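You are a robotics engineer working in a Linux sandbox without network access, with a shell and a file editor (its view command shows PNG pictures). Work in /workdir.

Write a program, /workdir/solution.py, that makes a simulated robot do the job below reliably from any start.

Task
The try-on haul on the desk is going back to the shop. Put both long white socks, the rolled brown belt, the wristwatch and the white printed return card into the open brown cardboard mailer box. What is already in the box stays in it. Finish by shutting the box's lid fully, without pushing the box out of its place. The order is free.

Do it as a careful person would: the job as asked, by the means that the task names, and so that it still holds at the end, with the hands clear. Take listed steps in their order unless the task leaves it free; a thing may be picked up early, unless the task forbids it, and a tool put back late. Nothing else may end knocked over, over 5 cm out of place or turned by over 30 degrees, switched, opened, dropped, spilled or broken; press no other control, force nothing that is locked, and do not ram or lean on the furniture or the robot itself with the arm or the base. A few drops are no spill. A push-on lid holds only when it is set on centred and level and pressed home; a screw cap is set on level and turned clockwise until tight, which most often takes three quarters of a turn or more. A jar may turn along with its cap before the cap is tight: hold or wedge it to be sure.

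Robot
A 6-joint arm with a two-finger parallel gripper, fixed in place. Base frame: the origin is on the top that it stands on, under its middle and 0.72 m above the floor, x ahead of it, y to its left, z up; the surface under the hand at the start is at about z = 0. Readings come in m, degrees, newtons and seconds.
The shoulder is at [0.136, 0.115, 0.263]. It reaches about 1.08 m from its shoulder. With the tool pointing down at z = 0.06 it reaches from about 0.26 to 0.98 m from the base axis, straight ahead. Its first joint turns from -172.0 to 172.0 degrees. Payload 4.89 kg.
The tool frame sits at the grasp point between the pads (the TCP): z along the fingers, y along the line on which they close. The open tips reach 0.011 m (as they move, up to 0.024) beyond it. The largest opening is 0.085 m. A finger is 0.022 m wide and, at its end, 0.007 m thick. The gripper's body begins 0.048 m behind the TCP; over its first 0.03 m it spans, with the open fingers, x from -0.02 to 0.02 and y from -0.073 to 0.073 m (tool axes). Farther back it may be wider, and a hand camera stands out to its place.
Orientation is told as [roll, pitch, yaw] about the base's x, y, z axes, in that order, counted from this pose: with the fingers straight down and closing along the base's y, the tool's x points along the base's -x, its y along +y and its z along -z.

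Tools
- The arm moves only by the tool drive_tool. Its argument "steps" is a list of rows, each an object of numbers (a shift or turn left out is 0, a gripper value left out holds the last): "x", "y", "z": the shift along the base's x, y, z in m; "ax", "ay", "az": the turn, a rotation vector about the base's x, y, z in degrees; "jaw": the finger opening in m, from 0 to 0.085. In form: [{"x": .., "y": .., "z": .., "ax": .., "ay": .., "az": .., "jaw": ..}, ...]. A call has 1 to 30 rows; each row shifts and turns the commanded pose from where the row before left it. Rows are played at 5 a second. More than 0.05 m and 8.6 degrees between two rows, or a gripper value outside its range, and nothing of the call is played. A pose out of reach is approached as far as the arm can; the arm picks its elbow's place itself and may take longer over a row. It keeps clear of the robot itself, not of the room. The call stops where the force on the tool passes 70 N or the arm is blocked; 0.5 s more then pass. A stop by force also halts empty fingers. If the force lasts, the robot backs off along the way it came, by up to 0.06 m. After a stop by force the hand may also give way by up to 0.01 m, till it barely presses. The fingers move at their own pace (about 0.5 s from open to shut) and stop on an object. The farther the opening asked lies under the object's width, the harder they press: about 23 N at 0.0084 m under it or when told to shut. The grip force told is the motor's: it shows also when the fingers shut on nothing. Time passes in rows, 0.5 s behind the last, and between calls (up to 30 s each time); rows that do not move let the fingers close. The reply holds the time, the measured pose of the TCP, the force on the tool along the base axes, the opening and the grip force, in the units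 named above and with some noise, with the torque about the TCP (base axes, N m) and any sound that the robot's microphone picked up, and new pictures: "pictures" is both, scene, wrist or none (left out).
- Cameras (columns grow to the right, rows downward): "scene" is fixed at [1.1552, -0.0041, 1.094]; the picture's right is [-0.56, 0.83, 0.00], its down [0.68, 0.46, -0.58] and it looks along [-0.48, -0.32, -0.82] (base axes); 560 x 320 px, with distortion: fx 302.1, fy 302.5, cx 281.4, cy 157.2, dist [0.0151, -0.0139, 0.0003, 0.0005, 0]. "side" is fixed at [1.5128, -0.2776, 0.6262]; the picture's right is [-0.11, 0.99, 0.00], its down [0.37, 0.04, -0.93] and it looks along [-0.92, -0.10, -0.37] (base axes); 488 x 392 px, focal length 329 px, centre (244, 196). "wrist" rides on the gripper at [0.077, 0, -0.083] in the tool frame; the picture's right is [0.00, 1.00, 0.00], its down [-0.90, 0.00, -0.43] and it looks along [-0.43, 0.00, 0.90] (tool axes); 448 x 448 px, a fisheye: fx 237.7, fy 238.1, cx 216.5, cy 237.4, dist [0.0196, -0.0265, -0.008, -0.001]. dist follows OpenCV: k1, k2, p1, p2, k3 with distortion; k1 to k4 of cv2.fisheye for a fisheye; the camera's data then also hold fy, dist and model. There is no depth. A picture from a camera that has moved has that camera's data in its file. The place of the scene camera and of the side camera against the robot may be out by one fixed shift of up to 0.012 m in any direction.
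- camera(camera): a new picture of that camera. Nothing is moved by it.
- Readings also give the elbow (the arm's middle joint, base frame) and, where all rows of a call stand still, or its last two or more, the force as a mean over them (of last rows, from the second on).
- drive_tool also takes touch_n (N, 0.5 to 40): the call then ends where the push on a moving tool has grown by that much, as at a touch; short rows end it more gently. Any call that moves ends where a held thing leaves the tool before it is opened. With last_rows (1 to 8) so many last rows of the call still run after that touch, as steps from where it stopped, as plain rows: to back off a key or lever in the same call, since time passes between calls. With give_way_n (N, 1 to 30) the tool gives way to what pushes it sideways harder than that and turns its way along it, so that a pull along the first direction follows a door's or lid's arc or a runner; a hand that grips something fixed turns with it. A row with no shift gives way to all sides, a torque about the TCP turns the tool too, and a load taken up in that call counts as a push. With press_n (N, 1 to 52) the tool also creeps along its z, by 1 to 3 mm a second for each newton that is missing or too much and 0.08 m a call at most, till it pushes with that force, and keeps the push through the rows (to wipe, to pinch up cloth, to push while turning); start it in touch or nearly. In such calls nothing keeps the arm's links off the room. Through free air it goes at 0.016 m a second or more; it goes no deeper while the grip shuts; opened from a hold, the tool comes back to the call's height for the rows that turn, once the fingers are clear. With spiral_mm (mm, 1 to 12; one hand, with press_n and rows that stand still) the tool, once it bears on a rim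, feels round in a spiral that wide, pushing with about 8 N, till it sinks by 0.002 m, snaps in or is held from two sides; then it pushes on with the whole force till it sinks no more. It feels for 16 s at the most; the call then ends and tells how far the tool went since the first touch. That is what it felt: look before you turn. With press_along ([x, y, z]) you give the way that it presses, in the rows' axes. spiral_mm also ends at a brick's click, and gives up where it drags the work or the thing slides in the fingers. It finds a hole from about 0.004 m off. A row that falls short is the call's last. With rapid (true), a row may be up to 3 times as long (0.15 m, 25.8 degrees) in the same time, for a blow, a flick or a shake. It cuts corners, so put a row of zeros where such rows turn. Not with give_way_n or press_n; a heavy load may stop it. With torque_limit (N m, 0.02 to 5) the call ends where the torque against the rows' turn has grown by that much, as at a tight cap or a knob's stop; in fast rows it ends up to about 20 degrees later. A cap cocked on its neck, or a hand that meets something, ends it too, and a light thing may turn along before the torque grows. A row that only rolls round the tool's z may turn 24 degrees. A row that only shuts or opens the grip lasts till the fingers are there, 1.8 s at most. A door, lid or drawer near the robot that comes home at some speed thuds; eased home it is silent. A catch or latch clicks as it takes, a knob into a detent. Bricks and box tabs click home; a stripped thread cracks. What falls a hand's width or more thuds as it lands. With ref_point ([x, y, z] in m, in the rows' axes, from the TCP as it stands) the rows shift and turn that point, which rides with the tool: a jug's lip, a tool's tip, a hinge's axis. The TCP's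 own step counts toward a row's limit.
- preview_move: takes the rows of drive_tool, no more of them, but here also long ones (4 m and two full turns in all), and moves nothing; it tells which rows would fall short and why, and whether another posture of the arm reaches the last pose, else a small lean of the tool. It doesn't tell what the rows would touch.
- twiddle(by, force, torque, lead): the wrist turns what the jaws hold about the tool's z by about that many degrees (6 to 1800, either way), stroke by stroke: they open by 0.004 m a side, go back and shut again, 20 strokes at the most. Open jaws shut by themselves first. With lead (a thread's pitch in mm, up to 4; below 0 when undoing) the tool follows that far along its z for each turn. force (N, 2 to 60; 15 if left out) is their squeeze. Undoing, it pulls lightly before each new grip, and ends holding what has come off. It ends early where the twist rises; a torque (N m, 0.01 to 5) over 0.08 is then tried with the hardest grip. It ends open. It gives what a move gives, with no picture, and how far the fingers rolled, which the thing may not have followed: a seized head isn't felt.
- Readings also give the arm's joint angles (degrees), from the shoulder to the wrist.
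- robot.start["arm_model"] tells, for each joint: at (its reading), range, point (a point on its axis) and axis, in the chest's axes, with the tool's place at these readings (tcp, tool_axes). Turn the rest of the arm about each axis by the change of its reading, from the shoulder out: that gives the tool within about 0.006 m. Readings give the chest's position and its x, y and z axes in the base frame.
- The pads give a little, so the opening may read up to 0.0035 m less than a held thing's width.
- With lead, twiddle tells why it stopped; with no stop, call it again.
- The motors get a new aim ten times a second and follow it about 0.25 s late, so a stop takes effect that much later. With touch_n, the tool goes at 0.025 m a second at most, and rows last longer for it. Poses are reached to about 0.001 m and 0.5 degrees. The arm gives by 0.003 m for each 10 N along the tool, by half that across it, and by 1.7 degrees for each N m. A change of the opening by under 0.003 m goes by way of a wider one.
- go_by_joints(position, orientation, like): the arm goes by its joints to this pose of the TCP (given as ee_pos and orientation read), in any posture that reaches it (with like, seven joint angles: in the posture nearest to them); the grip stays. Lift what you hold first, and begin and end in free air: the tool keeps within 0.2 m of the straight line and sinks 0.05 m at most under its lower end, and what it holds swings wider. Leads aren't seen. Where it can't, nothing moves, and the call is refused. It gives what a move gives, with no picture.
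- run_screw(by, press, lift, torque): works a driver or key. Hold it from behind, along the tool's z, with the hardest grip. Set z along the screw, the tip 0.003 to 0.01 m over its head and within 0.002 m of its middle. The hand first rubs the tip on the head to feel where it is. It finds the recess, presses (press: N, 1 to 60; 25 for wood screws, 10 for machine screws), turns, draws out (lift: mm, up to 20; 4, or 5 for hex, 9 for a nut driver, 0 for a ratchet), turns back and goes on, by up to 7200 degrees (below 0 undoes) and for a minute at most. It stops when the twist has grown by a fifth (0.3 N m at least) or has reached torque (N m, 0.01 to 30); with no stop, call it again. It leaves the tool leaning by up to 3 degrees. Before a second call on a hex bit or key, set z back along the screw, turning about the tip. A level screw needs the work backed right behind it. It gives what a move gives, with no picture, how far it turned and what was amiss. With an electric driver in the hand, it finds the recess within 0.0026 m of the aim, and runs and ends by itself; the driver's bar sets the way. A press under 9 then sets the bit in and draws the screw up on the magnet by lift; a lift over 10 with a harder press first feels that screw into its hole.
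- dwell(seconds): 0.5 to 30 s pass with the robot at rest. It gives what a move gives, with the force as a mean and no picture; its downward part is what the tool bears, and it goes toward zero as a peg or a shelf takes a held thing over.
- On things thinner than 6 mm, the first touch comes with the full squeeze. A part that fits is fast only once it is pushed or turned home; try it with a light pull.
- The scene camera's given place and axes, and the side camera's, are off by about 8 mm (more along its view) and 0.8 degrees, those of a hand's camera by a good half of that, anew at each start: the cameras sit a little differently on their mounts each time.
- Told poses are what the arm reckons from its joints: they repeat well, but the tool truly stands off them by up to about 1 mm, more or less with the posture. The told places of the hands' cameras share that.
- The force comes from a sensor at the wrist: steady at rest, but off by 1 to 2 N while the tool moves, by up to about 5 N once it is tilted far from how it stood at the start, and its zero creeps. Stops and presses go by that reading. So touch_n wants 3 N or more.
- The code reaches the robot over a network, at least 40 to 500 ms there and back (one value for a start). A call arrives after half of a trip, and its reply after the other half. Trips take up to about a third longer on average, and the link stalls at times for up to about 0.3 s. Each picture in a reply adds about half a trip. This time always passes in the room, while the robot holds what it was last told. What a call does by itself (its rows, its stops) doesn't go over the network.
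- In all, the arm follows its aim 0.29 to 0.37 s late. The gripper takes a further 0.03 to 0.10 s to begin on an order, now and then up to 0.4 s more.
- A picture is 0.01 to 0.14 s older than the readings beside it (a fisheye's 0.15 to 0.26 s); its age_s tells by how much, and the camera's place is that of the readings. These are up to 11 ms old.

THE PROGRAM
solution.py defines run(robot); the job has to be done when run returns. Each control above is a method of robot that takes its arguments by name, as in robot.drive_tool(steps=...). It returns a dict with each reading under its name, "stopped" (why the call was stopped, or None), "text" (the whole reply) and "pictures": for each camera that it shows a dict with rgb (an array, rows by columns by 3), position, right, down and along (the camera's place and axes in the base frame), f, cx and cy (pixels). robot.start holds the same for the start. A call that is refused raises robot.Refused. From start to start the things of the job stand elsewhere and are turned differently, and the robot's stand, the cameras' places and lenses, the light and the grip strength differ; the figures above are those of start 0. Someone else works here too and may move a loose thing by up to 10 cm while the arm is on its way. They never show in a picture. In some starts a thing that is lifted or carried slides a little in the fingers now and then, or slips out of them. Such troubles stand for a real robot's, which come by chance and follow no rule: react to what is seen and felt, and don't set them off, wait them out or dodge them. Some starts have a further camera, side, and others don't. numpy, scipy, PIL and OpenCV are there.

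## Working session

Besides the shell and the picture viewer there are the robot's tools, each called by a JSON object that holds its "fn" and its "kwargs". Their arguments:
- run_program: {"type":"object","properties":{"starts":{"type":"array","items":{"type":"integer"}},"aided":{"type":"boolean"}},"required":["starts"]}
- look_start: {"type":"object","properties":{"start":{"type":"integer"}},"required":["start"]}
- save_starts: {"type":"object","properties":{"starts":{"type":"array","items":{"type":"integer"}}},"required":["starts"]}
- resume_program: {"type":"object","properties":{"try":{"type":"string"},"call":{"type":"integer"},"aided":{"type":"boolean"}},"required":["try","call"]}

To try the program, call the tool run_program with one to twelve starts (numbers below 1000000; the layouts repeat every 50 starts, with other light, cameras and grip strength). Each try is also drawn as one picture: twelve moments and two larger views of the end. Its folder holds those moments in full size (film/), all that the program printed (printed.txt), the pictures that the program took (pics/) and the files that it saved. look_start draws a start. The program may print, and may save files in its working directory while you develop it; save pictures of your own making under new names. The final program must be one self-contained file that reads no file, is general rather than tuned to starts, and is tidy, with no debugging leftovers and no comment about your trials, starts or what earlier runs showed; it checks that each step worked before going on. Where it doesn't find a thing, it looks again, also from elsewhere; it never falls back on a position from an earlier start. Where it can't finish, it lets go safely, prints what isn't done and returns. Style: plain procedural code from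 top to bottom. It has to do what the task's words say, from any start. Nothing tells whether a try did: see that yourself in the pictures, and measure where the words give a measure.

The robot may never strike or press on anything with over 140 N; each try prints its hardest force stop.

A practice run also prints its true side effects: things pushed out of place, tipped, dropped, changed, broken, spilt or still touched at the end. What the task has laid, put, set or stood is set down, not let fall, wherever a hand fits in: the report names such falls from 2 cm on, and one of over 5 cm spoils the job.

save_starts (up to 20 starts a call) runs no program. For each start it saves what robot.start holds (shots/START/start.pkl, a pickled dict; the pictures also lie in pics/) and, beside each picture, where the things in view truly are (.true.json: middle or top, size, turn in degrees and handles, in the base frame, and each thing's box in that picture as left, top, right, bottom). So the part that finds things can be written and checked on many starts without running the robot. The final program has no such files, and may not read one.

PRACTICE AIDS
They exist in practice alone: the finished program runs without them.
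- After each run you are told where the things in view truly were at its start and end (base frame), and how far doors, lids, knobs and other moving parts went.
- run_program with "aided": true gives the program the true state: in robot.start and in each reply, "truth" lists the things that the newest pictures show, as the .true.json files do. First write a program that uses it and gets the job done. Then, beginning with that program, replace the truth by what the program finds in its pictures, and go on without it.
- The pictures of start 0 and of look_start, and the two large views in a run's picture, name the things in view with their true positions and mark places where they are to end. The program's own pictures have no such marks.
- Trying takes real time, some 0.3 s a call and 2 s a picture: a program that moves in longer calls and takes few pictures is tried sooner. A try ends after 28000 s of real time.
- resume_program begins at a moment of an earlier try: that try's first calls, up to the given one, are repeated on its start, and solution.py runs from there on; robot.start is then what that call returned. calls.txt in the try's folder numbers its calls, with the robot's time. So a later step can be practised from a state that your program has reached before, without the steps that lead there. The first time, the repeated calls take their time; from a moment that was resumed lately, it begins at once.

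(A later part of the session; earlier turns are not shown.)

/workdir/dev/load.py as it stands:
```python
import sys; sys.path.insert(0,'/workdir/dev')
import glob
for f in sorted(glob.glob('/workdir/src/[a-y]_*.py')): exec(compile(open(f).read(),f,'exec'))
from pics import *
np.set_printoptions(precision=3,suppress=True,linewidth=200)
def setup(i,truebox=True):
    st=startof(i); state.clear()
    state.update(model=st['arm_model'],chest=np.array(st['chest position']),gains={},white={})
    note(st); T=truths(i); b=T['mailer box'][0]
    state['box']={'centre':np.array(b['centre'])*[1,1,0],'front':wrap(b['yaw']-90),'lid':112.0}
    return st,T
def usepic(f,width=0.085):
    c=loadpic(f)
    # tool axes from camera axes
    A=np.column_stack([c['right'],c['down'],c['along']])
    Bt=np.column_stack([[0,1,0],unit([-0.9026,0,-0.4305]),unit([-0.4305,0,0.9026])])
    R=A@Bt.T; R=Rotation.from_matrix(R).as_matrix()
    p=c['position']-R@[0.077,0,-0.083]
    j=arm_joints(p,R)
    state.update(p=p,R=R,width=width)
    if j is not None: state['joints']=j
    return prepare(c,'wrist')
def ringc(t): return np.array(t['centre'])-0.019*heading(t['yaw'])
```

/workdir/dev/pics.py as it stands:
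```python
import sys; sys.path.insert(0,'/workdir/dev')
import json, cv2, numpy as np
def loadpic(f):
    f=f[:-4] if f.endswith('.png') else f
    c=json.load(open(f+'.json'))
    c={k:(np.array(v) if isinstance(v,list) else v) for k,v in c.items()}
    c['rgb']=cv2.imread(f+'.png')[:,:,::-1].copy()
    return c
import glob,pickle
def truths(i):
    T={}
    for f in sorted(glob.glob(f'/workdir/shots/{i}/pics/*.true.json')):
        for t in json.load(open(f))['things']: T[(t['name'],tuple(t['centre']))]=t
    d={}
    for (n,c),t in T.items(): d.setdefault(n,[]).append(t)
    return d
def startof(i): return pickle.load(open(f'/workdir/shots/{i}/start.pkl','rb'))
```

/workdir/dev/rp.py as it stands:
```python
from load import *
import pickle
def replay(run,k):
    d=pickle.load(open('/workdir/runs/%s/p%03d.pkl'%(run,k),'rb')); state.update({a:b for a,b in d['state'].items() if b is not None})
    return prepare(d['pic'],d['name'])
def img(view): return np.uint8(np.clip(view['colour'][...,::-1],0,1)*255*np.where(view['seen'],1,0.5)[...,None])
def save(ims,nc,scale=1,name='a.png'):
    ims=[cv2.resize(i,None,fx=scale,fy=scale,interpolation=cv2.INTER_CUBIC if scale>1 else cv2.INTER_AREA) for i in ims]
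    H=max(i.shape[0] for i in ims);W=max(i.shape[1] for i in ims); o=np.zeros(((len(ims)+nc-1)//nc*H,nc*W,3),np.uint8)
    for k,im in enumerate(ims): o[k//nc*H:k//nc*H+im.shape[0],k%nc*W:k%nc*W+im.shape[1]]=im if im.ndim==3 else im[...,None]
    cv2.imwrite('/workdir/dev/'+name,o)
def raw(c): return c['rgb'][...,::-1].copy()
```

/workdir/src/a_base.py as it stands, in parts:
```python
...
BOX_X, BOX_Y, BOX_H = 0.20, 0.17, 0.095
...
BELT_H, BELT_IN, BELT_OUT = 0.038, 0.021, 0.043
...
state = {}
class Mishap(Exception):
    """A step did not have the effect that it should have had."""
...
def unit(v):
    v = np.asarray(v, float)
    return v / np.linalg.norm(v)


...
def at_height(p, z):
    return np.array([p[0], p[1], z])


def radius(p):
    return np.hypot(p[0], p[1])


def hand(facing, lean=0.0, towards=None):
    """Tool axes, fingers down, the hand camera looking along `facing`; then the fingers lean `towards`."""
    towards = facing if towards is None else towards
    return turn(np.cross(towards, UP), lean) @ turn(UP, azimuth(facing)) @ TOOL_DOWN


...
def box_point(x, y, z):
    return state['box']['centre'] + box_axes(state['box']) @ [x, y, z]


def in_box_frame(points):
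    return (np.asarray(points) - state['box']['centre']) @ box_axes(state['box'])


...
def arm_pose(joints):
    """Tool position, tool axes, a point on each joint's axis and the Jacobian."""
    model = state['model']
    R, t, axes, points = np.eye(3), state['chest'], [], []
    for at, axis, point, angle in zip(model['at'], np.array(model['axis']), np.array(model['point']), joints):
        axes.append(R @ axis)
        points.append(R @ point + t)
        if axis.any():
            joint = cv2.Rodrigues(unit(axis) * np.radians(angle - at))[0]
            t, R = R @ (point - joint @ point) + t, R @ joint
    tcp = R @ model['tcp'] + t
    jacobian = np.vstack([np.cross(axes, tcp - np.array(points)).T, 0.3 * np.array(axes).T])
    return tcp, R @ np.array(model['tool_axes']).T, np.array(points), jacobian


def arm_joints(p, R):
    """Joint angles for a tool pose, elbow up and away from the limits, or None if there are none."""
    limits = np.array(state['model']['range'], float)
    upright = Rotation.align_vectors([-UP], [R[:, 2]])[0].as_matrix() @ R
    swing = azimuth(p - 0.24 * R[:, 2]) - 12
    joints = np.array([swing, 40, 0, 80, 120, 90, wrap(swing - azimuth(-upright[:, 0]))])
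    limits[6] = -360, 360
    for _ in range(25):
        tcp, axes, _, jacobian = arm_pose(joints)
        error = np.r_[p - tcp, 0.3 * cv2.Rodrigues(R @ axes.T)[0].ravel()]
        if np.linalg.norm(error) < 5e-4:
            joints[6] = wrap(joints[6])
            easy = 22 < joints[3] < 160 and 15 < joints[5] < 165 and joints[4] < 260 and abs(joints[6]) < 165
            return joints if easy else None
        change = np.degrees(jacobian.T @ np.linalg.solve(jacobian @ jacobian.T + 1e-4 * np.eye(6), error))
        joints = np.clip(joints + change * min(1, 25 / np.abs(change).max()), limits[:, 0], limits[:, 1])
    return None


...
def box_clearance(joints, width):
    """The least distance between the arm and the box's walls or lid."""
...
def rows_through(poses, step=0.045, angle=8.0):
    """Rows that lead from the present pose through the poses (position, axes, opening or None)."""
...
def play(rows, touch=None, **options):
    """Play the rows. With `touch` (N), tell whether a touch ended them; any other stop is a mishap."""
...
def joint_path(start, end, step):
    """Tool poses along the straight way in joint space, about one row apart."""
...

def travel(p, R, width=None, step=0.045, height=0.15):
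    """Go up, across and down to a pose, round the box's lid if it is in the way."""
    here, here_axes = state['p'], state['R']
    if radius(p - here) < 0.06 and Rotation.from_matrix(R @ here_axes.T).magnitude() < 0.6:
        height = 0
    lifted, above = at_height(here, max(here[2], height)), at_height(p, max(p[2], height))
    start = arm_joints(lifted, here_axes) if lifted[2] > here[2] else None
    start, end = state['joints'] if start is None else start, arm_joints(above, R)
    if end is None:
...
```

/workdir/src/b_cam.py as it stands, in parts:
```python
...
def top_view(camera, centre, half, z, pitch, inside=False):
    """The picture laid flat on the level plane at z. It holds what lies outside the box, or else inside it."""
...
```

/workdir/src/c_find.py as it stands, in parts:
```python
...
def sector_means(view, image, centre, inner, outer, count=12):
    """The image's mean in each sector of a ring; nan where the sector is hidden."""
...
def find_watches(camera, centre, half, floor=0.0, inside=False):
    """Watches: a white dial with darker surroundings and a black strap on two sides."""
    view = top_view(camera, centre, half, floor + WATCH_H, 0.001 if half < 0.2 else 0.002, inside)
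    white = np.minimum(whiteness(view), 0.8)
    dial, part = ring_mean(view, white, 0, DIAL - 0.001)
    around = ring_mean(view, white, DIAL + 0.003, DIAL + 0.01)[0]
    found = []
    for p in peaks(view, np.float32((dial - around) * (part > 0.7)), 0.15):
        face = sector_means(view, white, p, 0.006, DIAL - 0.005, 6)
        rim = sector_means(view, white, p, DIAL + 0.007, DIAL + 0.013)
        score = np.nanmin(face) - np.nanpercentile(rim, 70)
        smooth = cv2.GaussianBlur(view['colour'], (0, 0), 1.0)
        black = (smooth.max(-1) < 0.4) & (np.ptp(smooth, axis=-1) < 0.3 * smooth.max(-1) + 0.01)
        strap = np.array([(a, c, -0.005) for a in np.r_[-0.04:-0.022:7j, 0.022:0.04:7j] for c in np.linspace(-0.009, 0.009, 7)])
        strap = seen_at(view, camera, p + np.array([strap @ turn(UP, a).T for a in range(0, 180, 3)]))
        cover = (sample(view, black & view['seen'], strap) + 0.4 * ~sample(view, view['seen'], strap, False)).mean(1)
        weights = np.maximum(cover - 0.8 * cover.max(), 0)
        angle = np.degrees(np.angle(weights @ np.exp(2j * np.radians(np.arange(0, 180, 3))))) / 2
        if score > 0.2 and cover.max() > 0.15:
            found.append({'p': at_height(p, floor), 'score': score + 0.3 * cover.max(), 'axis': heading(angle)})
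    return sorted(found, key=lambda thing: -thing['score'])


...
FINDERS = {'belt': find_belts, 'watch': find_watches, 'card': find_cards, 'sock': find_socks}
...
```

{"fn": "run_program", "kwargs": {"starts": [7,54], "aided": true}}

```text
start 7: the program ran to its end; ended at 21 s after 66 calls; force stops 0; side effects: none; picture: runs/014_start7/film.png
truly, at the start (base frame, m): white sock middle [0.327, 0.412, 0.008], its own corners (two of the hem, then the upper outer ends) [[0.194, 0.555, 0.01], [0.296, 0.34, 0.009], [0.502, 0.316, 0.01], [0.502, 0.378, 0.011]], the middle of its top edge [0.316, 0.437, 0.006], 100% lying open; mailer box middle [0.4, 0.78, 0.048], turned -90.0 degrees; white sock middle [0.29, 0.24, 0.01], its own corners (two of the hem, then the upper outer ends) [[0.164, 0.38, 0.01], [0.266, 0.165, 0.009], [0.363, 0.185, 0.032], [0.399, 0.228, 0.026]], the middle of its top edge [0.286, 0.262, 0.006], 96% lying open; rolled belt middle [0.115, 0.874, 0.019], turned 35.0 degrees; wristwatch middle [-0.037, 0.23, 0.014], turned 92.0 degrees; return card middle [0.555, 0.41, 0.0], its own corners [[0.514, 0.471, 0.0], [0.52, 0.344, 0.0], [0.596, 0.348, 0.0], [0.59, 0.475, 0.0]], 100% lying open; mailer lid middle [0.639, 0.78, 0.276], turned to 112.0 degrees (shut 0.0, open 112.0)
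truly, at the end (base frame, m): white sock middle [0.327, 0.412, 0.008], its own corners (two of the hem, then the upper outer ends) [[0.194, 0.555, 0.01], [0.296, 0.34, 0.009], [0.502, 0.316, 0.01], [0.502, 0.378, 0.011]], the middle of its top edge [0.316, 0.437, 0.006], 100% lying open; mailer box middle [0.4, 0.78, 0.048], turned -90.0 degrees; white sock middle [0.29, 0.24, 0.01], its own corners (two of the hem, then the upper outer ends) [[0.164, 0.38, 0.01], [0.266, 0.165, 0.009], [0.363, 0.185, 0.032], [0.399, 0.228, 0.026]], the middle of its top edge [0.286, 0.262, 0.006], 96% lying open; rolled belt middle [0.115, 0.874, 0.019], turned 35.0 degrees; wristwatch middle [-0.037, 0.23, 0.014], turned 92.0 degrees; return card middle [0.555, 0.41, 0.0], its own corners [[0.514, 0.471, 0.0], [0.52, 0.344, 0.0], [0.596, 0.348, 0.0], [0.59, 0.475, 0.0]], 100% lying open; mailer lid middle [0.639, 0.78, 0.276], turned to 112.0 degrees (shut 0.0, open 112.0)
truly, parts that move: mailer lid turns from 0 (shut) to 112 (open) degrees: 112 at the start, 112 to 112 on the way, 112 at the end

start 54: the program ran to its end; ended at 7 s after 66 calls; force stops 0; side effects: none; picture: runs/014_start54/film.png
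truly, at the start (base frame, m): white sock middle [0.522, 0.06, 0.008], its own corners (two of the hem, then the upper outer ends) [[0.529, 0.255, 0.01], [0.45, 0.031, 0.009], [0.578, -0.131, 0.01], [0.622, -0.087, 0.011]], the middle of its top edge [0.532, 0.086, 0.006], 100% lying open; mailer box middle [0.834, 0.269, 0.048], turned -135.0 degrees; white sock middle [0.374, -0.035, 0.01], its own corners (two of the hem, then the upper outer ends) [[0.385, 0.153, 0.01], [0.305, -0.071, 0.009], [0.388, -0.125, 0.032], [0.443, -0.121, 0.026]], the middle of its top edge [0.388, -0.017, 0.006], 96% lying open; rolled belt middle [0.287, 0.338, 0.019], turned 52.0 degrees; wristwatch middle [0.396, 0.24, 0.014], turned 18.0 degrees; return card middle [0.682, -0.102, 0.0], its own corners [[0.697, -0.03, 0.0], [0.612, -0.124, 0.0], [0.668, -0.175, 0.0], [0.753, -0.081, 0.0]], 100% lying open; mailer lid middle [1.003, 0.1, 0.276], turned to 112.0 degrees (shut 0.0, open 112.0)
truly, at the end (base frame, m): white sock middle [0.522, 0.06, 0.008], its own corners (two of the hem, then the upper outer ends) [[0.529, 0.255, 0.01], [0.45, 0.031, 0.009], [0.578, -0.131, 0.01], [0.622, -0.087, 0.011]], the middle of its top edge [0.532, 0.086, 0.006], 100% lying open; mailer box middle [0.834, 0.269, 0.048], turned -135.0 degrees; white sock middle [0.374, -0.035, 0.01], its own corners (two of the hem, then the upper outer ends) [[0.385, 0.153, 0.01], [0.305, -0.071, 0.009], [0.388, -0.125, 0.032], [0.443, -0.121, 0.026]], the middle of its top edge [0.388, -0.017, 0.006], 96% lying open; rolled belt middle [0.287, 0.338, 0.019], turned 52.0 degrees; wristwatch middle [0.396, 0.24, 0.014], turned 18.0 degrees; return card middle [0.682, -0.102, 0.0], its own corners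 [[0.697, -0.03, 0.0], [0.612, -0.124, 0.0], [0.668, -0.175, 0.0], [0.753, -0.081, 0.0]], 100% lying open; mailer lid middle [1.003, 0.1, 0.276], turned to 112.0 degrees (shut 0.0, open 112.0)
truly, parts that move: mailer lid turns from 0 (shut) to 112 (open) degrees: 112 at the start, 112 to 112 on the way, 112 at the end
```

```bash
cd /workdir && head -13 runs/014_start7/prev.txt | cut -c1-140;  head -13 runs/014_start54/prev.txt | cut -c1-140; tail -n +14 runs/014_start7/prev.txt | grep -v ok | sed 's/\.0//g' | cut -c1-95 | awk 'NR%3==1'; tail -n +14 runs/014_start7/prev.txt | grep -c ok; cd dev; cat > t.py <<'E'
from load import *
import collections
print(collections.Counter((round((setup(i),state['box'])[1]['front']),tuple(in_box_frame(np.zeros(3))[:2].round(2))) for i in range(40)))
E
python3 t.py
```

```text
[  0.2 -17.3   0.   74.9  57.5  90.    0.2] [1.000e-04 1.000e-04 2.632e-01] [[0.06, 0.0, 0.0], [0.0595, 0.138, 0.0]]
j0=-100 ok
j0=-70 ok
j0=-40 ok
j0=-10 ok
j0=20 ok
j0=40 ([40.0, -19.0, 0.0, 110.0, 91.0, 90.0, 0.0], 23, ": the arm would meet the robot's body; short by 0.")
j0=55 ([55.0, -19.0, 0.0, 110.0, 91.0, 90.0, 0.0], 23, ": the arm would meet the robot's body; short by 0.")
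j0=70 ([70.0, -19.0, 0.0, 110.0, 91.0, 90.0, 0.0], 23, ": the arm would meet the robot's body; short by 0.")
j0=85 ok
j0=100 ok
j0=115 ok
j0=130 ok
[ 15.3 -17.    0.   75.9  59.   90.   15.3] [-0.      0.      0.2629] [[0.06, 0.0, 0.0], [0.0236, 0.1331, 0.0]]
j0=-100 ok
j0=-70 ok
j0=-40 ok
j0=-10 ok
j0=20 ok
j0=40 ([40.0, -19.0, 0.0, 110.0, 91.0, 90.0, 0.0], 23, ": the arm would meet the robot's body; short by 0.")
j0=55 ([55.0, -19.0, 0.0, 110.0, 91.0, 90.0, 0.0], 23, ": the arm would meet the robot's body; short by 0.")
j0=70 ([70.0, -19.0, 0.0, 110.0, 91.0, 90.0, 0.0], 23, ": the arm would meet the robot's body; short by 0.")
j0=85 ok
j0=100 ok
j0=115 ok
j0=130 ok
j0=-20 j1=0 lean=-30 sw=0 ([-20, 0, 0, 160, 130, 90, -10], 28, ": the arm would meet the robot'
j0=-20 j1=0 lean=0 sw=0 ([-20, 0, 0, 162, 162, 90, -10], 29, ": the arm would meet the robot's 
j0=-20 j1=0 lean=30 sw=0 ([-20, 0, 0, 160, 190, 90, -10], 28, ": the arm would meet the robot's
j0=-20 j1=20 lean=-30 sw=0 ([-20, 20, 0, 160, 150, 90, -10], 28, ": the arm would meet the robo
j0=-20 j1=20 lean=0 sw=0 ([-20, 20, 0, 160, 180, 90, -10], 28, ": the arm would meet the robot'
j0=-20 j1=20 lean=30 sw=0 ([-20, 20, 0, 160, 210, 90, -10], 28, ": the arm would meet the robot
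j0=-20 j1=40 lean=-30 sw=0 ([-20, 40, 0, 162, 172, 90, -10], 29, ": the arm would meet the robo
j0=-20 j1=40 lean=0 sw=0 ([-20, 40, 0, 160, 200, 90, -10], 28, ": the arm would meet the robot'
j0=-20 j1=40 lean=30 sw=0 ([-20, 40, 0, 162, 232, 90, -10], 29, ": the arm would meet the robot
j0=60 j1=0 lean=-30 sw=0 ([60, 0, 0, 160, 130, 90, -10], 28, ": the arm would meet the robot's 
j0=60 j1=0 lean=0 sw=0 ([60, 0, 0, 162, 162, 90, -10], 29, ": the arm would meet the robot's bo
j0=60 j1=0 lean=30 sw=0 ([60, 0, 0, 160, 190, 90, -10], 28, ": the arm would meet the robot's b
j0=60 j1=20 lean=-30 sw=0 ([60, 20, 0, 160, 150, 90, -10], 28, ": the arm would meet the robot'
j0=60 j1=20 lean=0 sw=0 ([60, 20, 0, 160, 180, 90, -10], 28, ": the arm would meet the robot's 
j0=60 j1=20 lean=30 sw=0 ([60, 20, 0, 160, 210, 90, -10], 28, ": the arm would meet the robot's
j0=60 j1=40 lean=-30 sw=0 ([60, 40, 0, 158, 168, 90, -10], 27, ": the arm would meet the robot'
j0=60 j1=40 lean=0 sw=0 ([60, 40, 0, 160, 200, 90, -10], 28, ": the arm would meet the robot's 
j0=60 j1=40 lean=30 sw=0 ([60, 40, 0, 162, 232, 90, -10], 29, ": the arm would meet the robot's
0
Counter({(135, (np.float64(-0.78), np.float64(0.4))): 10, (-180, (np.float64(-0.83), np.float64(0.4))): 9, (135, (np.float64(-0.88), np.float64(0.4))): 6, (135, (np.float64(-0.83), np.float64(0.4))): 6, (90, (np.float64(-0.83), np.float64(0.4))): 3, (-180, (np.float64(-0.88), np.float64(0.4))): 3, (90, (np.float64(-0.78), np.float64(0.4))): 2, (-180, (np.float64(-0.78), np.float64(0.4))): 1})
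```

```bash
cd /workdir && cut -c1-190 runs/012_start2/log.txt | awk '/belt/{f=1} f' | head -75 | grep -v "'look:"
```

```text
    belt [(array([-0.073,  0.27 ]), 0.061, 163)]
#39 88.5 [-0.073  0.27   0.16 ] tilt 0 F [-0.4, -0.8, -0.5] w 0.0851 ['travel:271', 'view_of:713'] 
  pic 11 wrist white 229
    belt [(array([-0.073,  0.272]), 0.16, 169)]
#42 93.9 [-0.073  0.272  0.086] tilt 0 F [-0.9, -0.6, -0.5] w 0.0851 ['travel:271', 'pack_rigid:917'] 
#43 96.3 [-0.072  0.271  0.061] tilt 0 F [-0.6, -0.8, -0.3] w 0.0851 ['pack_rigid:918', 'pack:1240'] 
  pic 12 wrist white 244
    belt [(array([-0.068,  0.272]), 0.142, 167)]
#46 99.3 [-0.12   0.313  0.072] tilt 0 F [-0.2, -0.3, -0.5] w 0.0364 ['pack_rigid:928', 'pack:1240'] 
#47 101.2 [-0.119  0.313  0.06 ] tilt 0 F [-0.3, 0.0, 0.6] w 0.0364 ['pack_rigid:929', 'pack:1240'] stopped in row 5: the force on the tool changed by as much as was asked; the commanded pos
#48 102.8 [-0.119  0.313  0.06 ] tilt 0 F [-0.5, -0.3, -0.4] w 0.0616 ['set_fingers:230', 'let_go:1211'] 
#49 104.5 [-0.119  0.313  0.17 ] tilt 0 F [-0.9, -0.9, -0.9] w 0.0616 ['let_go:1212', 'pack:1244'] 
#50 105.8 [-0.119  0.313  0.16 ] tilt 0 F [-0.7, -0.8, -0.6] w 0.0851 ['travel:271', 'view_of:713'] 
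  pic 13 wrist white 213
    belt [(array([-0.07,  0.27]), 0.134, 171)]
#53 110.8 [-0.064  0.269  0.087] tilt 8 F [-0.5, -0.2, -0.9] w 0.0851 ['travel:271', 'pack_rigid:917'] 
#54 112.7 [-0.065  0.269  0.063] tilt 8 F [-0.7, -1.2, -1.0] w 0.0851 ['pack_rigid:918', 'pack:1240'] 
  pic 14 wrist white 249
    belt [(array([-0.068,  0.272]), 0.14, 167)]
#57 115.8 [-0.114  0.313  0.074] tilt 8 F [-0.4, -0.4, -0.9] w 0.0361 ['pack_rigid:928', 'pack:1240'] 
#58 117.7 [-0.115  0.313  0.061] tilt 8 F [-0.8, -0.9, 0.4] w 0.0364 ['pack_rigid:929', 'pack:1240'] stopped in row 5: the force on the tool changed by as much as was asked; the commanded po
#59 119.2 [-0.115  0.313  0.061] tilt 8 F [-0.9, -0.5, -1.2] w 0.0613 ['set_fingers:230', 'let_go:1211'] 
#60 121.0 [-0.116  0.313  0.17 ] tilt 8 F [-0.9, -0.8, -1.6] w 0.0613 ['let_go:1212', 'pack:1244'] 
#61 122.9 [-0.115  0.313  0.16 ] tilt 0 F [-0.5, -0.8, -0.8] w 0.0851 ['travel:271', 'view_of:713'] 
  pic 15 wrist white 224
    belt [(array([-0.07,  0.27]), 0.136, 171)]
#64 127.8 [-0.064  0.269  0.087] tilt 8 F [-0.8, -0.3, -0.6] w 0.0851 ['travel:271', 'pack_rigid:917'] 
#65 129.7 [-0.065  0.269  0.062] tilt 8 F [-0.8, -0.8, -0.9] w 0.0851 ['pack_rigid:918', 'pack:1240'] 
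  pic 16 wrist white 231
    belt [(array([-0.068,  0.272]), 0.132, 167)]
#68 132.8 [-0.113  0.312  0.073] tilt 8 F [-0.8, -0.6, -0.9] w 0.0364 ['pack_rigid:928', 'pack:1240'] 
#69 134.6 [-0.115  0.313  0.061] tilt 8 F [-0.1, -0.3, 0.6] w 0.0364 ['pack_rigid:929', 'pack:1240'] stopped in row 5: the force on the tool changed by as much as was asked; the commanded po
#70 136.1 [-0.115  0.313  0.061] tilt 8 F [-1.1, -0.3, -1.0] w 0.0616 ['set_fingers:230', 'let_go:1211'] 
#71 138.0 [-0.115  0.313  0.17 ] tilt 8 F [-0.7, -0.6, -1.6] w 0.0616 ['let_go:1212', 'pack:1244'] 
#72 139.9 [-0.115  0.313  0.161] tilt 0 F [-0.5, -0.1, -0.4] w 0.0851 ['travel:271', 'view_of:713'] 
  pic 17 wrist white 219
    belt [(array([-0.07 ,  0.269]), 0.135, 169)]
#75 145.9 [-0.07   0.269  0.085] tilt 0 F [-0.7, -0.8, -0.8] w 0.0851 ['travel:271', 'pack_rigid:917'] 
#76 147.8 [-0.07   0.269  0.061] tilt 0 F [-1.1, -0.9, -0.5] w 0.0851 ['pack_rigid:918', 'pack:1240'] 
  pic 18 wrist white 232
    belt [(array([-0.068,  0.273]), 0.153, 169)]
#79 150.9 [-0.12   0.314  0.072] tilt 0 F [-0.9, -0.5, -0.3] w 0.0364 ['pack_rigid:928', 'pack:1240'] 
#80 153.6 [-0.12   0.312  0.029] tilt 0 F [-0.4, -0.6, -0.4] w 0.0364 ['pack_rigid:929', 'pack:1240'] 
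#81 156.1 [-0.12   0.312  0.028] tilt 0 F [-0.1, -0.6, -0.4] w 0.0031 ['close_fingers:840', 'pack_rigid:932'] 
#82 157.6 [-0.12   0.313  0.068] tilt 1 F [-0.6, -0.9, -2.5] w 0.0031 ['pack_rigid:934', 'pack:1240'] 
#83 163.4 [-0.014  0.091  0.171] tilt 0 F [-1.1, -0.5, -2.2] w 0.0031 ['travel:271', 'pack_rigid:936'] 
#84 165.3 [-0.015  0.092  0.083] tilt 0 F [-0.5, -0.4, -2.0] w 0.0031 ['pack_rigid:937', 'pack:1240'] 
#85 168.0 [-0.014  0.092  0.049] tilt 0 F [-1.9, -0.4, -0.1] w 0.0031 ['lower_until_touch:846', 'pack_rigid:938'] stopped in row 10: the force on the tool changed by as much as was asked; th
#86 169.5 [-0.014  0.092  0.049] tilt 0 F [-0.6, -0.4, -0.9] w 0.0221 ['set_fingers:230', 'pack_rigid:940'] 
#87 171.0 [-0.014  0.092  0.098] tilt 0 F [-1.0, -1.2, -0.7] w 0.0221 ['pack_rigid:942', 'pack:1240'] 
#88 176.8 [-0.069  0.023  0.254] tilt 12 F [-0.5, -0.1, -0.4] w 0.0851 ['travel:271', 'view_of:713'] 
  pic 19 wrist white 238
    box 0.69 [0.399 0.872] 180.0 116.25
    belt [(array([-0.082,  0.107]), 0.103, 17)]
    watch [(array([-0.305,  0.306]), 0.831, -174), (array([0.367, 0.204]), 0.546, -55)]
#91 182.0 [-0.305  0.306  0.16 ] tilt 0 F [-0.8, -0.2, -0.7] w 0.0851 ['travel:271', 'view_of:713'] 
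  pic 20 wrist white 255
    watch [(array([-0.302,  0.297]), 0.838, -174)]
#94 188.0 [-0.311  0.295  0.078] tilt 16 F [-0.3, -0.5, 0.1] w 0.0851 ['travel:271', 'pack_rigid:917'] 
#95 190.1 [-0.311  0.296  0.053] tilt 16 F [-0.7, 0.4, -0.2] w 0.0851 ['pack_rigid:918', 'pack:1240'] 
  pic 21 wrist white 249
    watch [(array([-0.213,  0.287]), 0.714, -179)]
#98 192.9 [-0.311  0.296  0.053] tilt 16 F [-0.2, -0.2, -0.5] w 0.0851 ['set_fingers:230', 'let_go:1211'] 
#99 194.7 [-0.311  0.296  0.169] tilt 16 F [-0.4, -0.5, -0.8] w 0.0851 ['let_go:1212', 'pack:1244'] 
```

```bash
cd /workdir && cut -c1-190 runs/012_start5/log.txt | awk '/belt/{f=1} f' | head -52 | grep -v "'look:"
```

```text
    belt [(array([-0.269,  0.38 ]), 0.09, 89)]
#39 92.7 [-0.269  0.38   0.161] tilt 0 F [0.2, 0.1, 0.0] w 0.0853 ['travel:271', 'view_of:713'] 
  pic 11 wrist white 248
    belt []
    belt [(array([-0.27,  0.38]), 0.055, 97), (array([-0.238, -0.33 ]), 0.041, 121)]
#42 99.7 [-0.277 -0.279  0.146] tilt 24 F [-0.4, 0.9, -0.6] w 0.0853 ['travel:271', 'view_of:713'] 
  pic 12 wrist white 155
    belt []
#45 106.1 [-0.42  0.3   0.32] tilt 0 F [0.0, 0.4, -0.4] w 0.0853 ['travel:271', 'view_of:713'] 
  pic 13 wrist white 219
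    belt [(array([-0.274,  0.378]), 0.124, 91)]
#48 111.4 [-0.08  0.36  0.32] tilt 0 F [0.2, 0.5, -0.3] w 0.0853 ['travel:271', 'view_of:713'] 
  pic 14 wrist white 231
    belt [(array([-0.259,  0.386]), 0.149, 97), (array([-0.199,  0.382]), 0.049, 93)]
#51 115.4 [-0.2    0.382  0.161] tilt 0 F [0.0, -0.5, 0.3] w 0.0853 ['travel:271', 'view_of:713'] 
  pic 15 wrist white 232
    belt [(array([-0.263,  0.386]), 0.156, 95)]
#54 122.0 [-0.263  0.386  0.086] tilt 0 F [0.2, 0.1, -0.1] w 0.0853 ['travel:271', 'pack_rigid:917'] 
#55 124.0 [-0.264  0.386  0.061] tilt 0 F [0.1, 0.1, 0.2] w 0.0853 ['pack_rigid:918', 'pack:1240'] 
  pic 16 wrist white 260
    belt [(array([-0.258,  0.387]), 0.142, 95)]
#58 127.3 [-0.236  0.449  0.072] tilt 0 F [0.3, -0.1, 0.0] w 0.0359 ['pack_rigid:928', 'pack:1240'] 
#59 130.1 [-0.234  0.448  0.029] tilt 0 F [0.3, 0.6, -0.1] w 0.0359 ['pack_rigid:929', 'pack:1240'] 
#60 132.7 [-0.234  0.448  0.029] tilt 0 F [0.1, 0.1, 0.4] w 0.0041 ['close_fingers:840', 'pack_rigid:932'] 
#61 134.2 [-0.235  0.449  0.068] tilt 0 F [0.4, 0.0, -2.5] w 0.0041 ['pack_rigid:934', 'pack:1240'] 
#62 137.2 [-0.182  0.352  0.173] tilt 0 F [0.3, 0.2, -0.2] w 0.0 ['travel:271', 'pack_rigid:936'] stopped in row 11: the held thing left the tool; the commanded pose is now the measured one
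#63 138.7 [-0.182  0.353  0.173] tilt 0 F [-0.2, 0.2, -0.1] w 0.0248 ['set_fingers:230', 'let_go:1211'] 
#64 139.9 [-0.182  0.353  0.173] tilt 0 F [-0.1, 0.2, -0.1] w 0.0248 ['let_go:1212', 'pack:1244'] 
#65 142.9 [-0.182  0.353  0.16 ] tilt 0 F [0.1, -0.2, 0.0] w 0.0853 ['travel:271', 'view_of:713'] 
  pic 17 wrist white 260
    belt [(array([-0.29 ,  0.475]), 0.123, 99)]
#68 148.9 [-0.289  0.468  0.087] tilt 8 F [0.6, -0.2, 0.3] w 0.0853 ['travel:271', 'pack_rigid:917'] 
#69 150.9 [-0.289  0.469  0.062] tilt 8 F [0.1, -0.1, 0.7] w 0.0853 ['pack_rigid:918', 'pack:1240'] 
  pic 18 wrist white 250
    belt [(array([-0.286,  0.481]), 0.164, 123)]
#72 155.0 [-0.283  0.476  0.087] tilt 8 F [0.7, 0.3, 0.4] w 0.0853 ['travel:271', 'pack_rigid:917'] 
#73 157.0 [-0.282  0.476  0.062] tilt 8 F [0.1, 0.2, 0.6] w 0.0853 ['pack_rigid:918', 'pack:1240'] 
  pic 19 wrist white 220
    belt [(array([-0.289,  0.483]), 0.148, 123)]
#76 160.4 [-0.295  0.543  0.074] tilt 8 F [0.6, -0.4, 0.0] w 0.0365 ['pack_rigid:928', 'pack:1240'] 
#77 163.6 [-0.298  0.549  0.029] tilt 8 F [0.5, -0.5, 0.5] w 0.0365 ['pack_rigid:929', 'pack:1240'] 
#78 166.8 [-0.297  0.549  0.029] tilt 8 F [0.6, -0.3, 0.2] w 0.0041 ['close_fingers:840', 'pack_rigid:932'] 
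#79 168.4 [-0.297  0.548  0.07 ] tilt 8 F [0.8, -0.4, -1.6] w 0.0041 ['pack_rigid:934', 'pack:1240'] 
```

```bash
cd /workdir/dev && grep -n "pic\|card \[" ../runs/012_start0/log.txt | tail -22 | tr '\n' ' ' | cut -c1-900; cat > t.py <<'E'
from rp import *
ims=[raw(replay('012_start5',11)),raw(replay('012_start5',17)),raw(replay('012_start2',12))]
import glob,re
for run in ('012_start0','012_start2','012_start5'):
    n=len(glob.glob('/workdir/runs/%s/p0*.pkl'%run)); ims.append(raw(replay(run,n-5)))
save(ims,3,0.9)
E
python3 t.py
```

```text
60:  pic 12 wrist white 207 73:  pic 13 wrist white 222 79:  pic 14 wrist white 216 84:  pic 15 wrist white 219 97:  pic 16 wrist white 216 100:    card [(array([-0.369, -0.156]), 1.494, 3)] 103:  pic 17 wrist white 167 104:    card [(array([-0.374, -0.158]), 1.492, 3)] 107:  pic 18 wrist white 194 111:  pic 19 wrist white 180 112:    card [(array([-0.369, -0.156]), 1.493, 3)] 120:  pic 20 wrist white 245 121:    card [(array([-0.318,  0.428]), 1.5, 90)] 129:  pic 21 wrist white 224 130:    card [(array([-0.32 ,  0.512]), 1.485, 91)] 143:  pic 22 wrist white 220 145:    card [] 148:  pic 23 wrist white 207 152:  pic 24 wrist white 120 156:  pic 25 wrist white 120 160:  pic 26 wrist white 120 167:  pic 27 wrist white 190 
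```

View /workdir/dev/a.png

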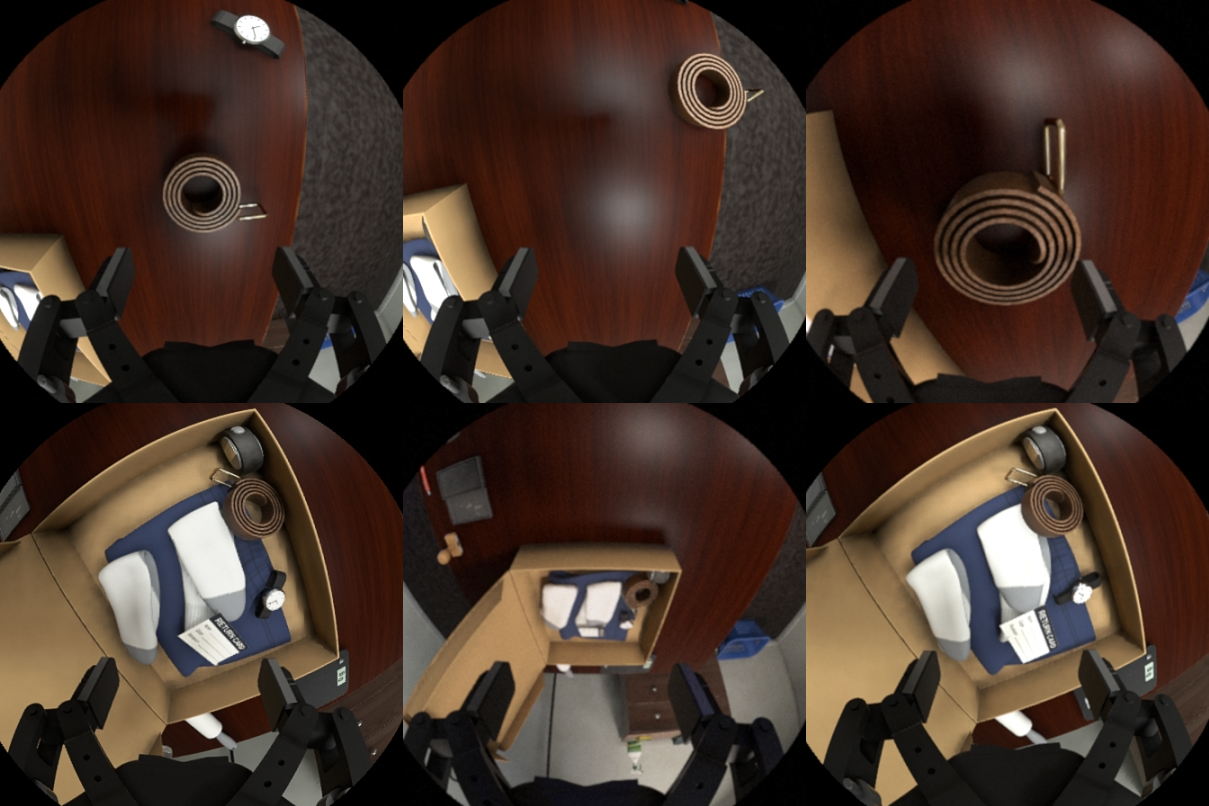

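```bash
cd /workdir/dev && cat > t.py <<'E'
from rp import *
c=replay('012_start5',11)
centre=box_point(-0.269,0.38,0); half=0.17; inside=False
view = top_view(c, centre, half, BELT_H, 0.001, inside)
r, g, b = cv2.split(view['colour'])
fine = cv2.GaussianBlur(g, (0, 0), 0.0005 / view['pitch'])
stripes = np.abs(fine - cv2.GaussianBlur(g, (0, 0), 0.002 / view['pitch']))
smooth = cv2.GaussianBlur(view['colour'], (0, 0), 0.002 / view['pitch'])
warm = (smooth[..., 0] - smooth[..., 2] > 0.22 * smooth[..., 0]) & (smooth[..., 1] < 0.62)
leather = warm * (2 * np.minimum(stripes, 0.06) + (0 if inside else np.clip((g - b) - 0.25 * (r - b), -0.03, 0.05)))
p=box_point(-0.265,0.383,0)
for im in (leather,stripes,warm*1.0,(smooth[...,0]-smooth[...,2])/smooth[...,0]): print(sector_means(view,im,p,BELT_IN + 0.002, BELT_OUT - 0.002))
print(sector_means(view,leather,p,BELT_OUT + 0.006, 0.06))
E
python3 t.py
```

```text
[0.065 0.004 0.004 0.019 0.06  0.077 0.118 0.117 0.107 0.115 0.107 0.083]
[0.075 0.085 0.09  0.081 0.068 0.054 0.103 0.085 0.062 0.093 0.084 0.05 ]
[0.594 0.031 0.031 0.156 0.562 0.781 0.969 1.    1.    1.    1.    1.   ]
[0.224 0.193 0.182 0.215 0.228 0.246 0.296 0.319 0.344 0.34  0.265 0.243]
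[-0.007 -0.     0.011 -0.005 -0.009 -0.005  0.001 -0.001 -0.004 -0.002 -0.007 -0.008]
```

```bash
cd /workdir && cp -r src dev/src_v1 && python3 - <<'E'
def sub(f,a,b,n=1):
    p='/workdir/src/'+f; s=open(p).read(); assert s.count(a)>=1,(f,a); open(p,'w').write(s.replace(a,b) if n==0 else s.replace(a,b,n))
sub('a_base.py','''            easy = 22 < joints[3] < 160 and 15 < joints[5] < 165 and joints[4] < 260 and abs(joints[6]) < 165
            return joints if easy else None''','''            easy = joints[1] > -14 and 22 < joints[3] < 156 and joints[4] < 260 and 15 < joints[5] < 165
            return joints if easy and abs(joints[6]) < 165 else None''')
s=open('/workdir/src/a_base.py').read()
i=s.index('def travel(')
s=s[:i]+'''def over(p, R, height):
    """A point at this height over p, further out if p lies close to the base, and the joints for it."""
    for shift in (0, 0.03, 0.06, 0.09, 0.12):
        q = at_height(p + shift * unit(at_height(p, 0)), height)
        joints = arm_joints(q, R)
        if joints is not None:
            return q, joints
    raise Mishap('the place is out of reach')


def travel(p, R, width=None, step=0.045, height=0.15):
    """Go up, across and down to a pose, round the box's lid if it is in the way."""
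    here, here_axes = state['p'], state['R']
    if radius(p - here) < 0.06 and Rotation.from_matrix(R @ here_axes.T).magnitude() < 0.6:
        height = 0
    lifted, start = over(here, here_axes, height) if here[2] < height - 0.003 else (here, state['joints'])
    above, end = over(p, R, max(p[2], height))
    corner = box_point(-BOX_X - 0.1, BOX_Y, max(lifted[2], above[2], 0.25))
    around = arm_joints(corner, hand(corner))
    for stops in ([start, end], [start, around, end]):
        if any(stop is None for stop in stops):
            continue
        path = [joints for a, b in zip(stops, stops[1:]) for joints in joint_path(a, b, step)]
        needed = min(0.02, 0.7 * box_clearance(start, state['width']), 0.7 * box_clearance(end, state['width']))
        if all(box_clearance(joints, state['width']) > needed for joints in path):
            break
    else:
        raise Mishap('no free way round the box')
    floor = min(lifted[2], above[2])
    poses = [(lifted, here_axes, None)] if lifted[2] > here[2] else []
    for tcp, axes, _, _ in map(arm_pose, path[:-1]):
        poses.append((at_height(tcp, max(tcp[2], floor)), axes, None))
    poses.append((above, R, width))
    if np.linalg.norm(above - p) > 0.002:
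        poses.append((p, R, None))
    play(rows_through(poses, step))
    if np.linalg.norm(state['p'] - p) > 0.012:
        raise Mishap('the arm fell short of its aim')
'''
open('/workdir/src/a_base.py','w').write(s)
sub('c_find.py','''    warm = (smooth[..., 0] - smooth[..., 2] > 0.22 * smooth[..., 0]) & (smooth[..., 1] < 0.62)
''','''    warm = np.clip((0.9 - smooth[..., 2] / (smooth[..., 0] + 0.01)) / 0.14, 0, 1) * (smooth[..., 1] < 0.68)
''')
sub('c_find.py','np.nanpercentile(rim, 70)','np.nanpercentile(rim, 88)')
E
cd dev; cat > reg.py <<'E'
from rp import *
import sys,glob,re
kind=sys.argv[1]
for run in sys.argv[2:]:
    out=[]
    for f in sorted(glob.glob('/workdir/runs/%s/p0*.pkl'%run))[2:]:
        k=int(f[-7:-4]); c=replay(run,k)
        if 'model' not in c or state['R'][2,2]>-0.7 or state['width']<0.08: continue
        z=state['p'][2]
        aim=state['p']-state['R'][:,2]*z/state['R'][2,2]
        r=FINDERS[kind](c,aim,0.17) if z<0.2 else FINDERS[kind](c,at_height(c['position']+0.3*c['along'],0),0.6)
        out+=['%d@%.2f(%.2f,%.2f)=%.2f'%(k,z,*in_box_frame(t['p'])[:2],t['score']) for t in r]
    print(run,' '.join(out))
E
for k in belt watch; do python3 reg.py $k 009_start0 009_start2 012_start0 012_start2 012_start5 012_start7 > reg_$k.txt & done; wait; cat reg_belt.txt reg_watch.txt; nproc
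```

```text
009_start0 3@0.38(-0.20,0.44)=0.11 3@0.38(-0.25,-0.34)=0.02 4@0.26(-0.30,-0.13)=0.02 5@0.28(-0.21,0.43)=0.16 6@0.06(-0.49,0.02)=0.02 7@0.26(-0.30,-0.13)=0.01 8@0.28(-0.21,0.43)=0.16 10@0.26(-0.31,-0.13)=0.02 11@0.16(-0.20,0.44)=0.18 12@0.08(-0.20,0.44)=0.15 13@0.16(-0.20,0.44)=0.16 14@0.32(-0.21,0.41)=0.03 15@0.16(-0.20,0.44)=0.17 16@0.08(-0.20,0.44)=0.17 17@0.16(-0.20,0.43)=0.16 18@0.08(-0.23,0.48)=0.13 19@0.16(-0.24,0.48)=0.17 20@0.08(-0.24,0.48)=0.18 21@0.16(-0.24,0.48)=0.16 22@0.08(-0.23,0.48)=0.15 23@0.16(-0.24,0.48)=0.17 24@0.08(-0.24,0.48)=0.14 25@0.16(-0.24,0.47)=0.16 26@0.06(-0.25,0.48)=0.11 27@0.26(-0.30,-0.13)=0.01 28@0.16(-0.52,-0.27)=0.04 29@0.32(-0.24,0.47)=0.12 30@0.32(-0.23,0.47)=0.17 31@0.32(-0.53,-0.27)=0.05 32@0.32(-0.54,-0.26)=0.06 32@0.32(-0.63,-0.29)=0.01 34@0.38(-0.24,0.47)=0.12 34@0.38(-0.24,-0.34)=0.03
009_start2 3@0.38(-0.08,0.28)=0.06 3@0.38(0.04,-0.40)=0.03 3@0.38(-0.25,-0.34)=0.02 4@0.25(-0.09,0.28)=0.07 5@0.28(-0.07,0.28)=0.09 5@0.28(-0.12,0.28)=0.02 7@0.25(-0.07,0.28)=0.08 8@0.28(-0.07,0.28)=0.09 8@0.28(-0.12,0.28)=0.02 10@0.25(-0.07,0.28)=0.06 11@0.16(-0.07,0.27)=0.16 12@0.16(-0.07,0.27)=0.16 13@0.08(-0.07,0.27)=0.16 14@0.16(-0.07,0.27)=0.15 15@0.08(-0.07,0.27)=0.15 16@0.16(-0.07,0.27)=0.16 17@0.08(-0.07,0.27)=0.15 18@0.16(-0.07,0.27)=0.16 19@0.08(-0.07,0.28)=0.16 20@0.16(-0.07,0.27)=0.17 21@0.08(-0.07,0.27)=0.15 24@0.25(-0.07,0.28)=0.06 26@0.32(-0.07,0.27)=0.08 26@0.32(-0.11,0.28)=0.02 29@0.32(-0.07,0.27)=0.08 31@0.16(-0.52,-0.28)=0.02 32@0.32(-0.06,0.27)=0.08 34@0.16(-0.52,-0.27)=0.02 35@0.32(-0.06,0.27)=0.08 38@0.32(-0.06,0.26)=0.06 40@0.16(-0.52,-0.28)=0.02 41@0.32(-0.06,0.27)=0.09 43@0.38(-0.07,0.27)=0.06 43@0.38(-0.12,0.29)=0.01 43@0.38(-0.24,-0.36)=0.01
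012_start0 3@0.38(-0.20,0.44)=0.11 3@0.38(-0.25,-0.34)=0.02 4@0.26(-0.31,-0.13)=0.02 5@0.28(-0.21,0.43)=0.16 7@0.26(-0.30,-0.13)=0.02 8@0.28(-0.21,0.43)=0.16 10@0.26(-0.31,-0.13)=0.02 11@0.16(-0.20,0.44)=0.18 12@0.06(-0.21,0.44)=0.16 13@0.26(-0.31,-0.13)=0.02 16@0.26(-0.30,-0.13)=0.02 17@0.16(-0.52,-0.27)=0.04 23@0.38(-0.24,-0.34)=0.02 27@0.38(-0.24,-0.34)=0.02
012_start2 3@0.38(-0.08,0.28)=0.06 3@0.38(-0.25,-0.34)=0.02 3@0.38(0.05,-0.41)=0.02 4@0.25(-0.08,0.28)=0.08 5@0.28(-0.07,0.28)=0.09 5@0.28(-0.12,0.28)=0.02 7@0.25(-0.07,0.28)=0.08 8@0.28(-0.07,0.28)=0.10 8@0.28(-0.12,0.28)=0.02 10@0.25(-0.07,0.28)=0.08 11@0.16(-0.07,0.27)=0.16 12@0.06(-0.07,0.27)=0.15 13@0.16(-0.07,0.27)=0.13 14@0.06(-0.07,0.27)=0.14 15@0.16(-0.07,0.27)=0.13 16@0.06(-0.07,0.27)=0.13 17@0.16(-0.07,0.27)=0.14 18@0.06(-0.07,0.27)=0.14 25@0.16(-0.52,-0.28)=0.02 30@0.06(-0.29,0.53)=0.05 37@0.38(0.31,-0.19)=0.02 37@0.38(-0.25,-0.35)=0.02
012_start5 3@0.38(-0.27,0.38)=0.09 3@0.38(-0.24,-0.34)=0.02 4@0.26(-0.30,-0.13)=0.01 5@0.28(-0.27,0.38)=0.13 6@0.06(-0.36,0.07)=0.01 7@0.26(-0.30,-0.13)=0.01 8@0.28(-0.27,0.38)=0.13 11@0.16(-0.27,0.39)=0.16 12@0.15(-0.25,-0.35)=0.02 13@0.32(-0.27,0.38)=0.13 14@0.32(-0.26,0.38)=0.18 15@0.16(-0.26,0.39)=0.15 16@0.06(-0.26,0.39)=0.14 17@0.16(-0.29,0.47)=0.13 18@0.06(-0.29,0.48)=0.16 19@0.06(-0.29,0.48)=0.15 25@0.16(-0.51,-0.26)=0.03 31@0.38(-0.24,-0.34)=0.02 35@0.38(-0.24,-0.33)=0.03
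012_start7 3@0.38(0.07,0.29)=0.03 3@0.38(-0.24,-0.35)=0.02 4@0.26(0.07,0.30)=0.11 5@0.28(0.06,0.30)=0.04 6@0.06(-0.35,0.07)=0.02 7@0.26(0.08,0.29)=0.11 8@0.28(0.04,0.29)=0.03 10@0.26(0.08,0.30)=0.11 11@0.16(0.08,0.30)=0.16 12@0.06(0.08,0.30)=0.14 16@0.15(-0.23,-0.36)=0.03 17@0.32(-0.63,-0.29)=0.01 20@0.16(-0.52,-0.26)=0.03 22@0.16(-0.52,-0.26)=0.03 24@0.16(-0.52,-0.26)=0.03 26@0.16(-0.52,-0.26)=0.03 28@0.16(-0.52,-0.26)=0.03 30@0.16(-0.52,-0.26)=0.03 31@0.38(-0.24,-0.35)=0.02 35@0.38(-0.24,-0.34)=0.03
009_start0 3@0.38(-0.31,0.39)=0.77 4@0.26(0.32,0.22)=0.49 5@0.28(-0.32,0.38)=0.79 5@0.28(-0.61,-0.29)=0.65 5@0.28(-0.43,-0.52)=0.38 7@0.26(0.33,0.22)=0.49 8@0.28(-0.32,0.38)=0.79 8@0.28(-0.60,-0.29)=0.55 8@0.28(-0.43,-0.52)=0.31 10@0.26(0.33,0.21)=0.54 11@0.16(-0.31,0.38)=0.89 12@0.08(-0.31,0.38)=0.83 13@0.16(-0.31,0.38)=0.85 14@0.32(-0.31,0.38)=0.71 15@0.16(-0.31,0.38)=0.88 16@0.08(-0.31,0.38)=0.83 17@0.16(-0.31,0.38)=0.86 18@0.08(-0.31,0.38)=0.82 19@0.16(-0.31,0.38)=0.86 21@0.16(-0.31,0.38)=0.88 22@0.08(-0.31,0.38)=0.83 23@0.16(-0.31,0.38)=0.89 24@0.08(-0.31,0.39)=0.82 25@0.16(-0.31,0.38)=0.82 26@0.06(-0.31,0.38)=0.85 27@0.26(0.33,0.21)=0.55 31@0.32(-0.21,-0.39)=0.40 32@0.32(-0.63,-0.29)=0.30 34@0.38(0.35,0.22)=0.42 34@0.38(-0.21,-0.39)=0.41
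009_start2 3@0.38(-0.31,0.32)=0.79 5@0.28(-0.30,0.30)=0.78 8@0.28(-0.30,0.30)=0.78 10@0.25(0.34,0.21)=0.45 22@0.16(-0.30,0.30)=0.84 23@0.06(-0.30,0.30)=0.77 43@0.38(0.37,0.21)=0.51
012_start0 3@0.38(-0.31,0.39)=0.79 4@0.26(0.32,0.22)=0.44 5@0.28(-0.31,0.38)=0.78 5@0.28(-0.60,-0.29)=0.64 7@0.26(0.33,0.22)=0.47 8@0.28(-0.32,0.38)=0.79 8@0.28(-0.61,-0.29)=0.52 8@0.28(-0.43,-0.52)=0.34 10@0.26(0.33,0.21)=0.55 11@0.16(-0.31,0.38)=0.90 12@0.06(-0.32,0.38)=0.81 13@0.26(0.32,0.22)=0.45 14@0.16(-0.31,0.38)=0.82 15@0.05(-0.31,0.38)=0.84 16@0.26(0.33,0.22)=0.50 22@0.26(0.33,0.21)=0.58 23@0.38(0.35,0.21)=0.53 23@0.38(-0.21,-0.39)=0.43 27@0.38(0.35,0.21)=0.67 27@0.38(-0.21,-0.39)=0.45
012_start2 3@0.38(-0.32,0.32)=0.79 5@0.28(-0.30,0.30)=0.80 7@0.25(0.34,0.21)=0.48 8@0.28(-0.30,0.30)=0.78 10@0.25(0.34,0.21)=0.50 19@0.25(0.34,0.21)=0.46 20@0.16(-0.30,0.30)=0.82 21@0.05(-0.21,0.29)=0.70 22@0.16(-0.22,0.29)=0.79 23@0.05(-0.22,0.29)=0.80 24@0.25(0.35,0.21)=0.39 31@0.25(0.34,0.21)=0.46 32@0.38(0.37,0.20)=0.48 37@0.38(0.36,0.22)=0.52 37@0.38(-0.21,-0.40)=0.39
012_start5 3@0.38(0.35,0.22)=0.45 4@0.26(0.33,0.21)=0.49 6@0.06(-0.45,0.03)=0.35 7@0.26(0.33,0.21)=0.55 10@0.26(0.33,0.21)=0.53 13@0.32(-0.45,0.44)=0.72 14@0.32(0.32,0.23)=0.44 18@0.06(-0.44,0.44)=0.91 19@0.06(-0.44,0.45)=0.90 20@0.26(0.33,0.21)=0.54 22@0.16(-0.45,0.44)=0.85 23@0.05(-0.45,0.44)=0.60 24@0.26(0.33,0.21)=0.55 30@0.26(0.33,0.21)=0.58 31@0.38(-0.21,-0.38)=0.40 35@0.38(-0.21,-0.38)=0.44 35@0.38(0.35,0.22)=0.39
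012_start7 3@0.38(0.36,0.21)=0.54 4@0.26(0.32,0.22)=0.50 7@0.26(0.33,0.21)=0.50 10@0.26(0.33,0.21)=0.46 13@0.26(0.33,0.21)=0.46 15@0.32(-0.20,-0.39)=0.39 31@0.38(0.35,0.21)=0.49 31@0.38(-0.21,-0.39)=0.38 35@0.38(0.35,0.22)=0.49 35@0.38(-0.20,-0.39)=0.41
2
```

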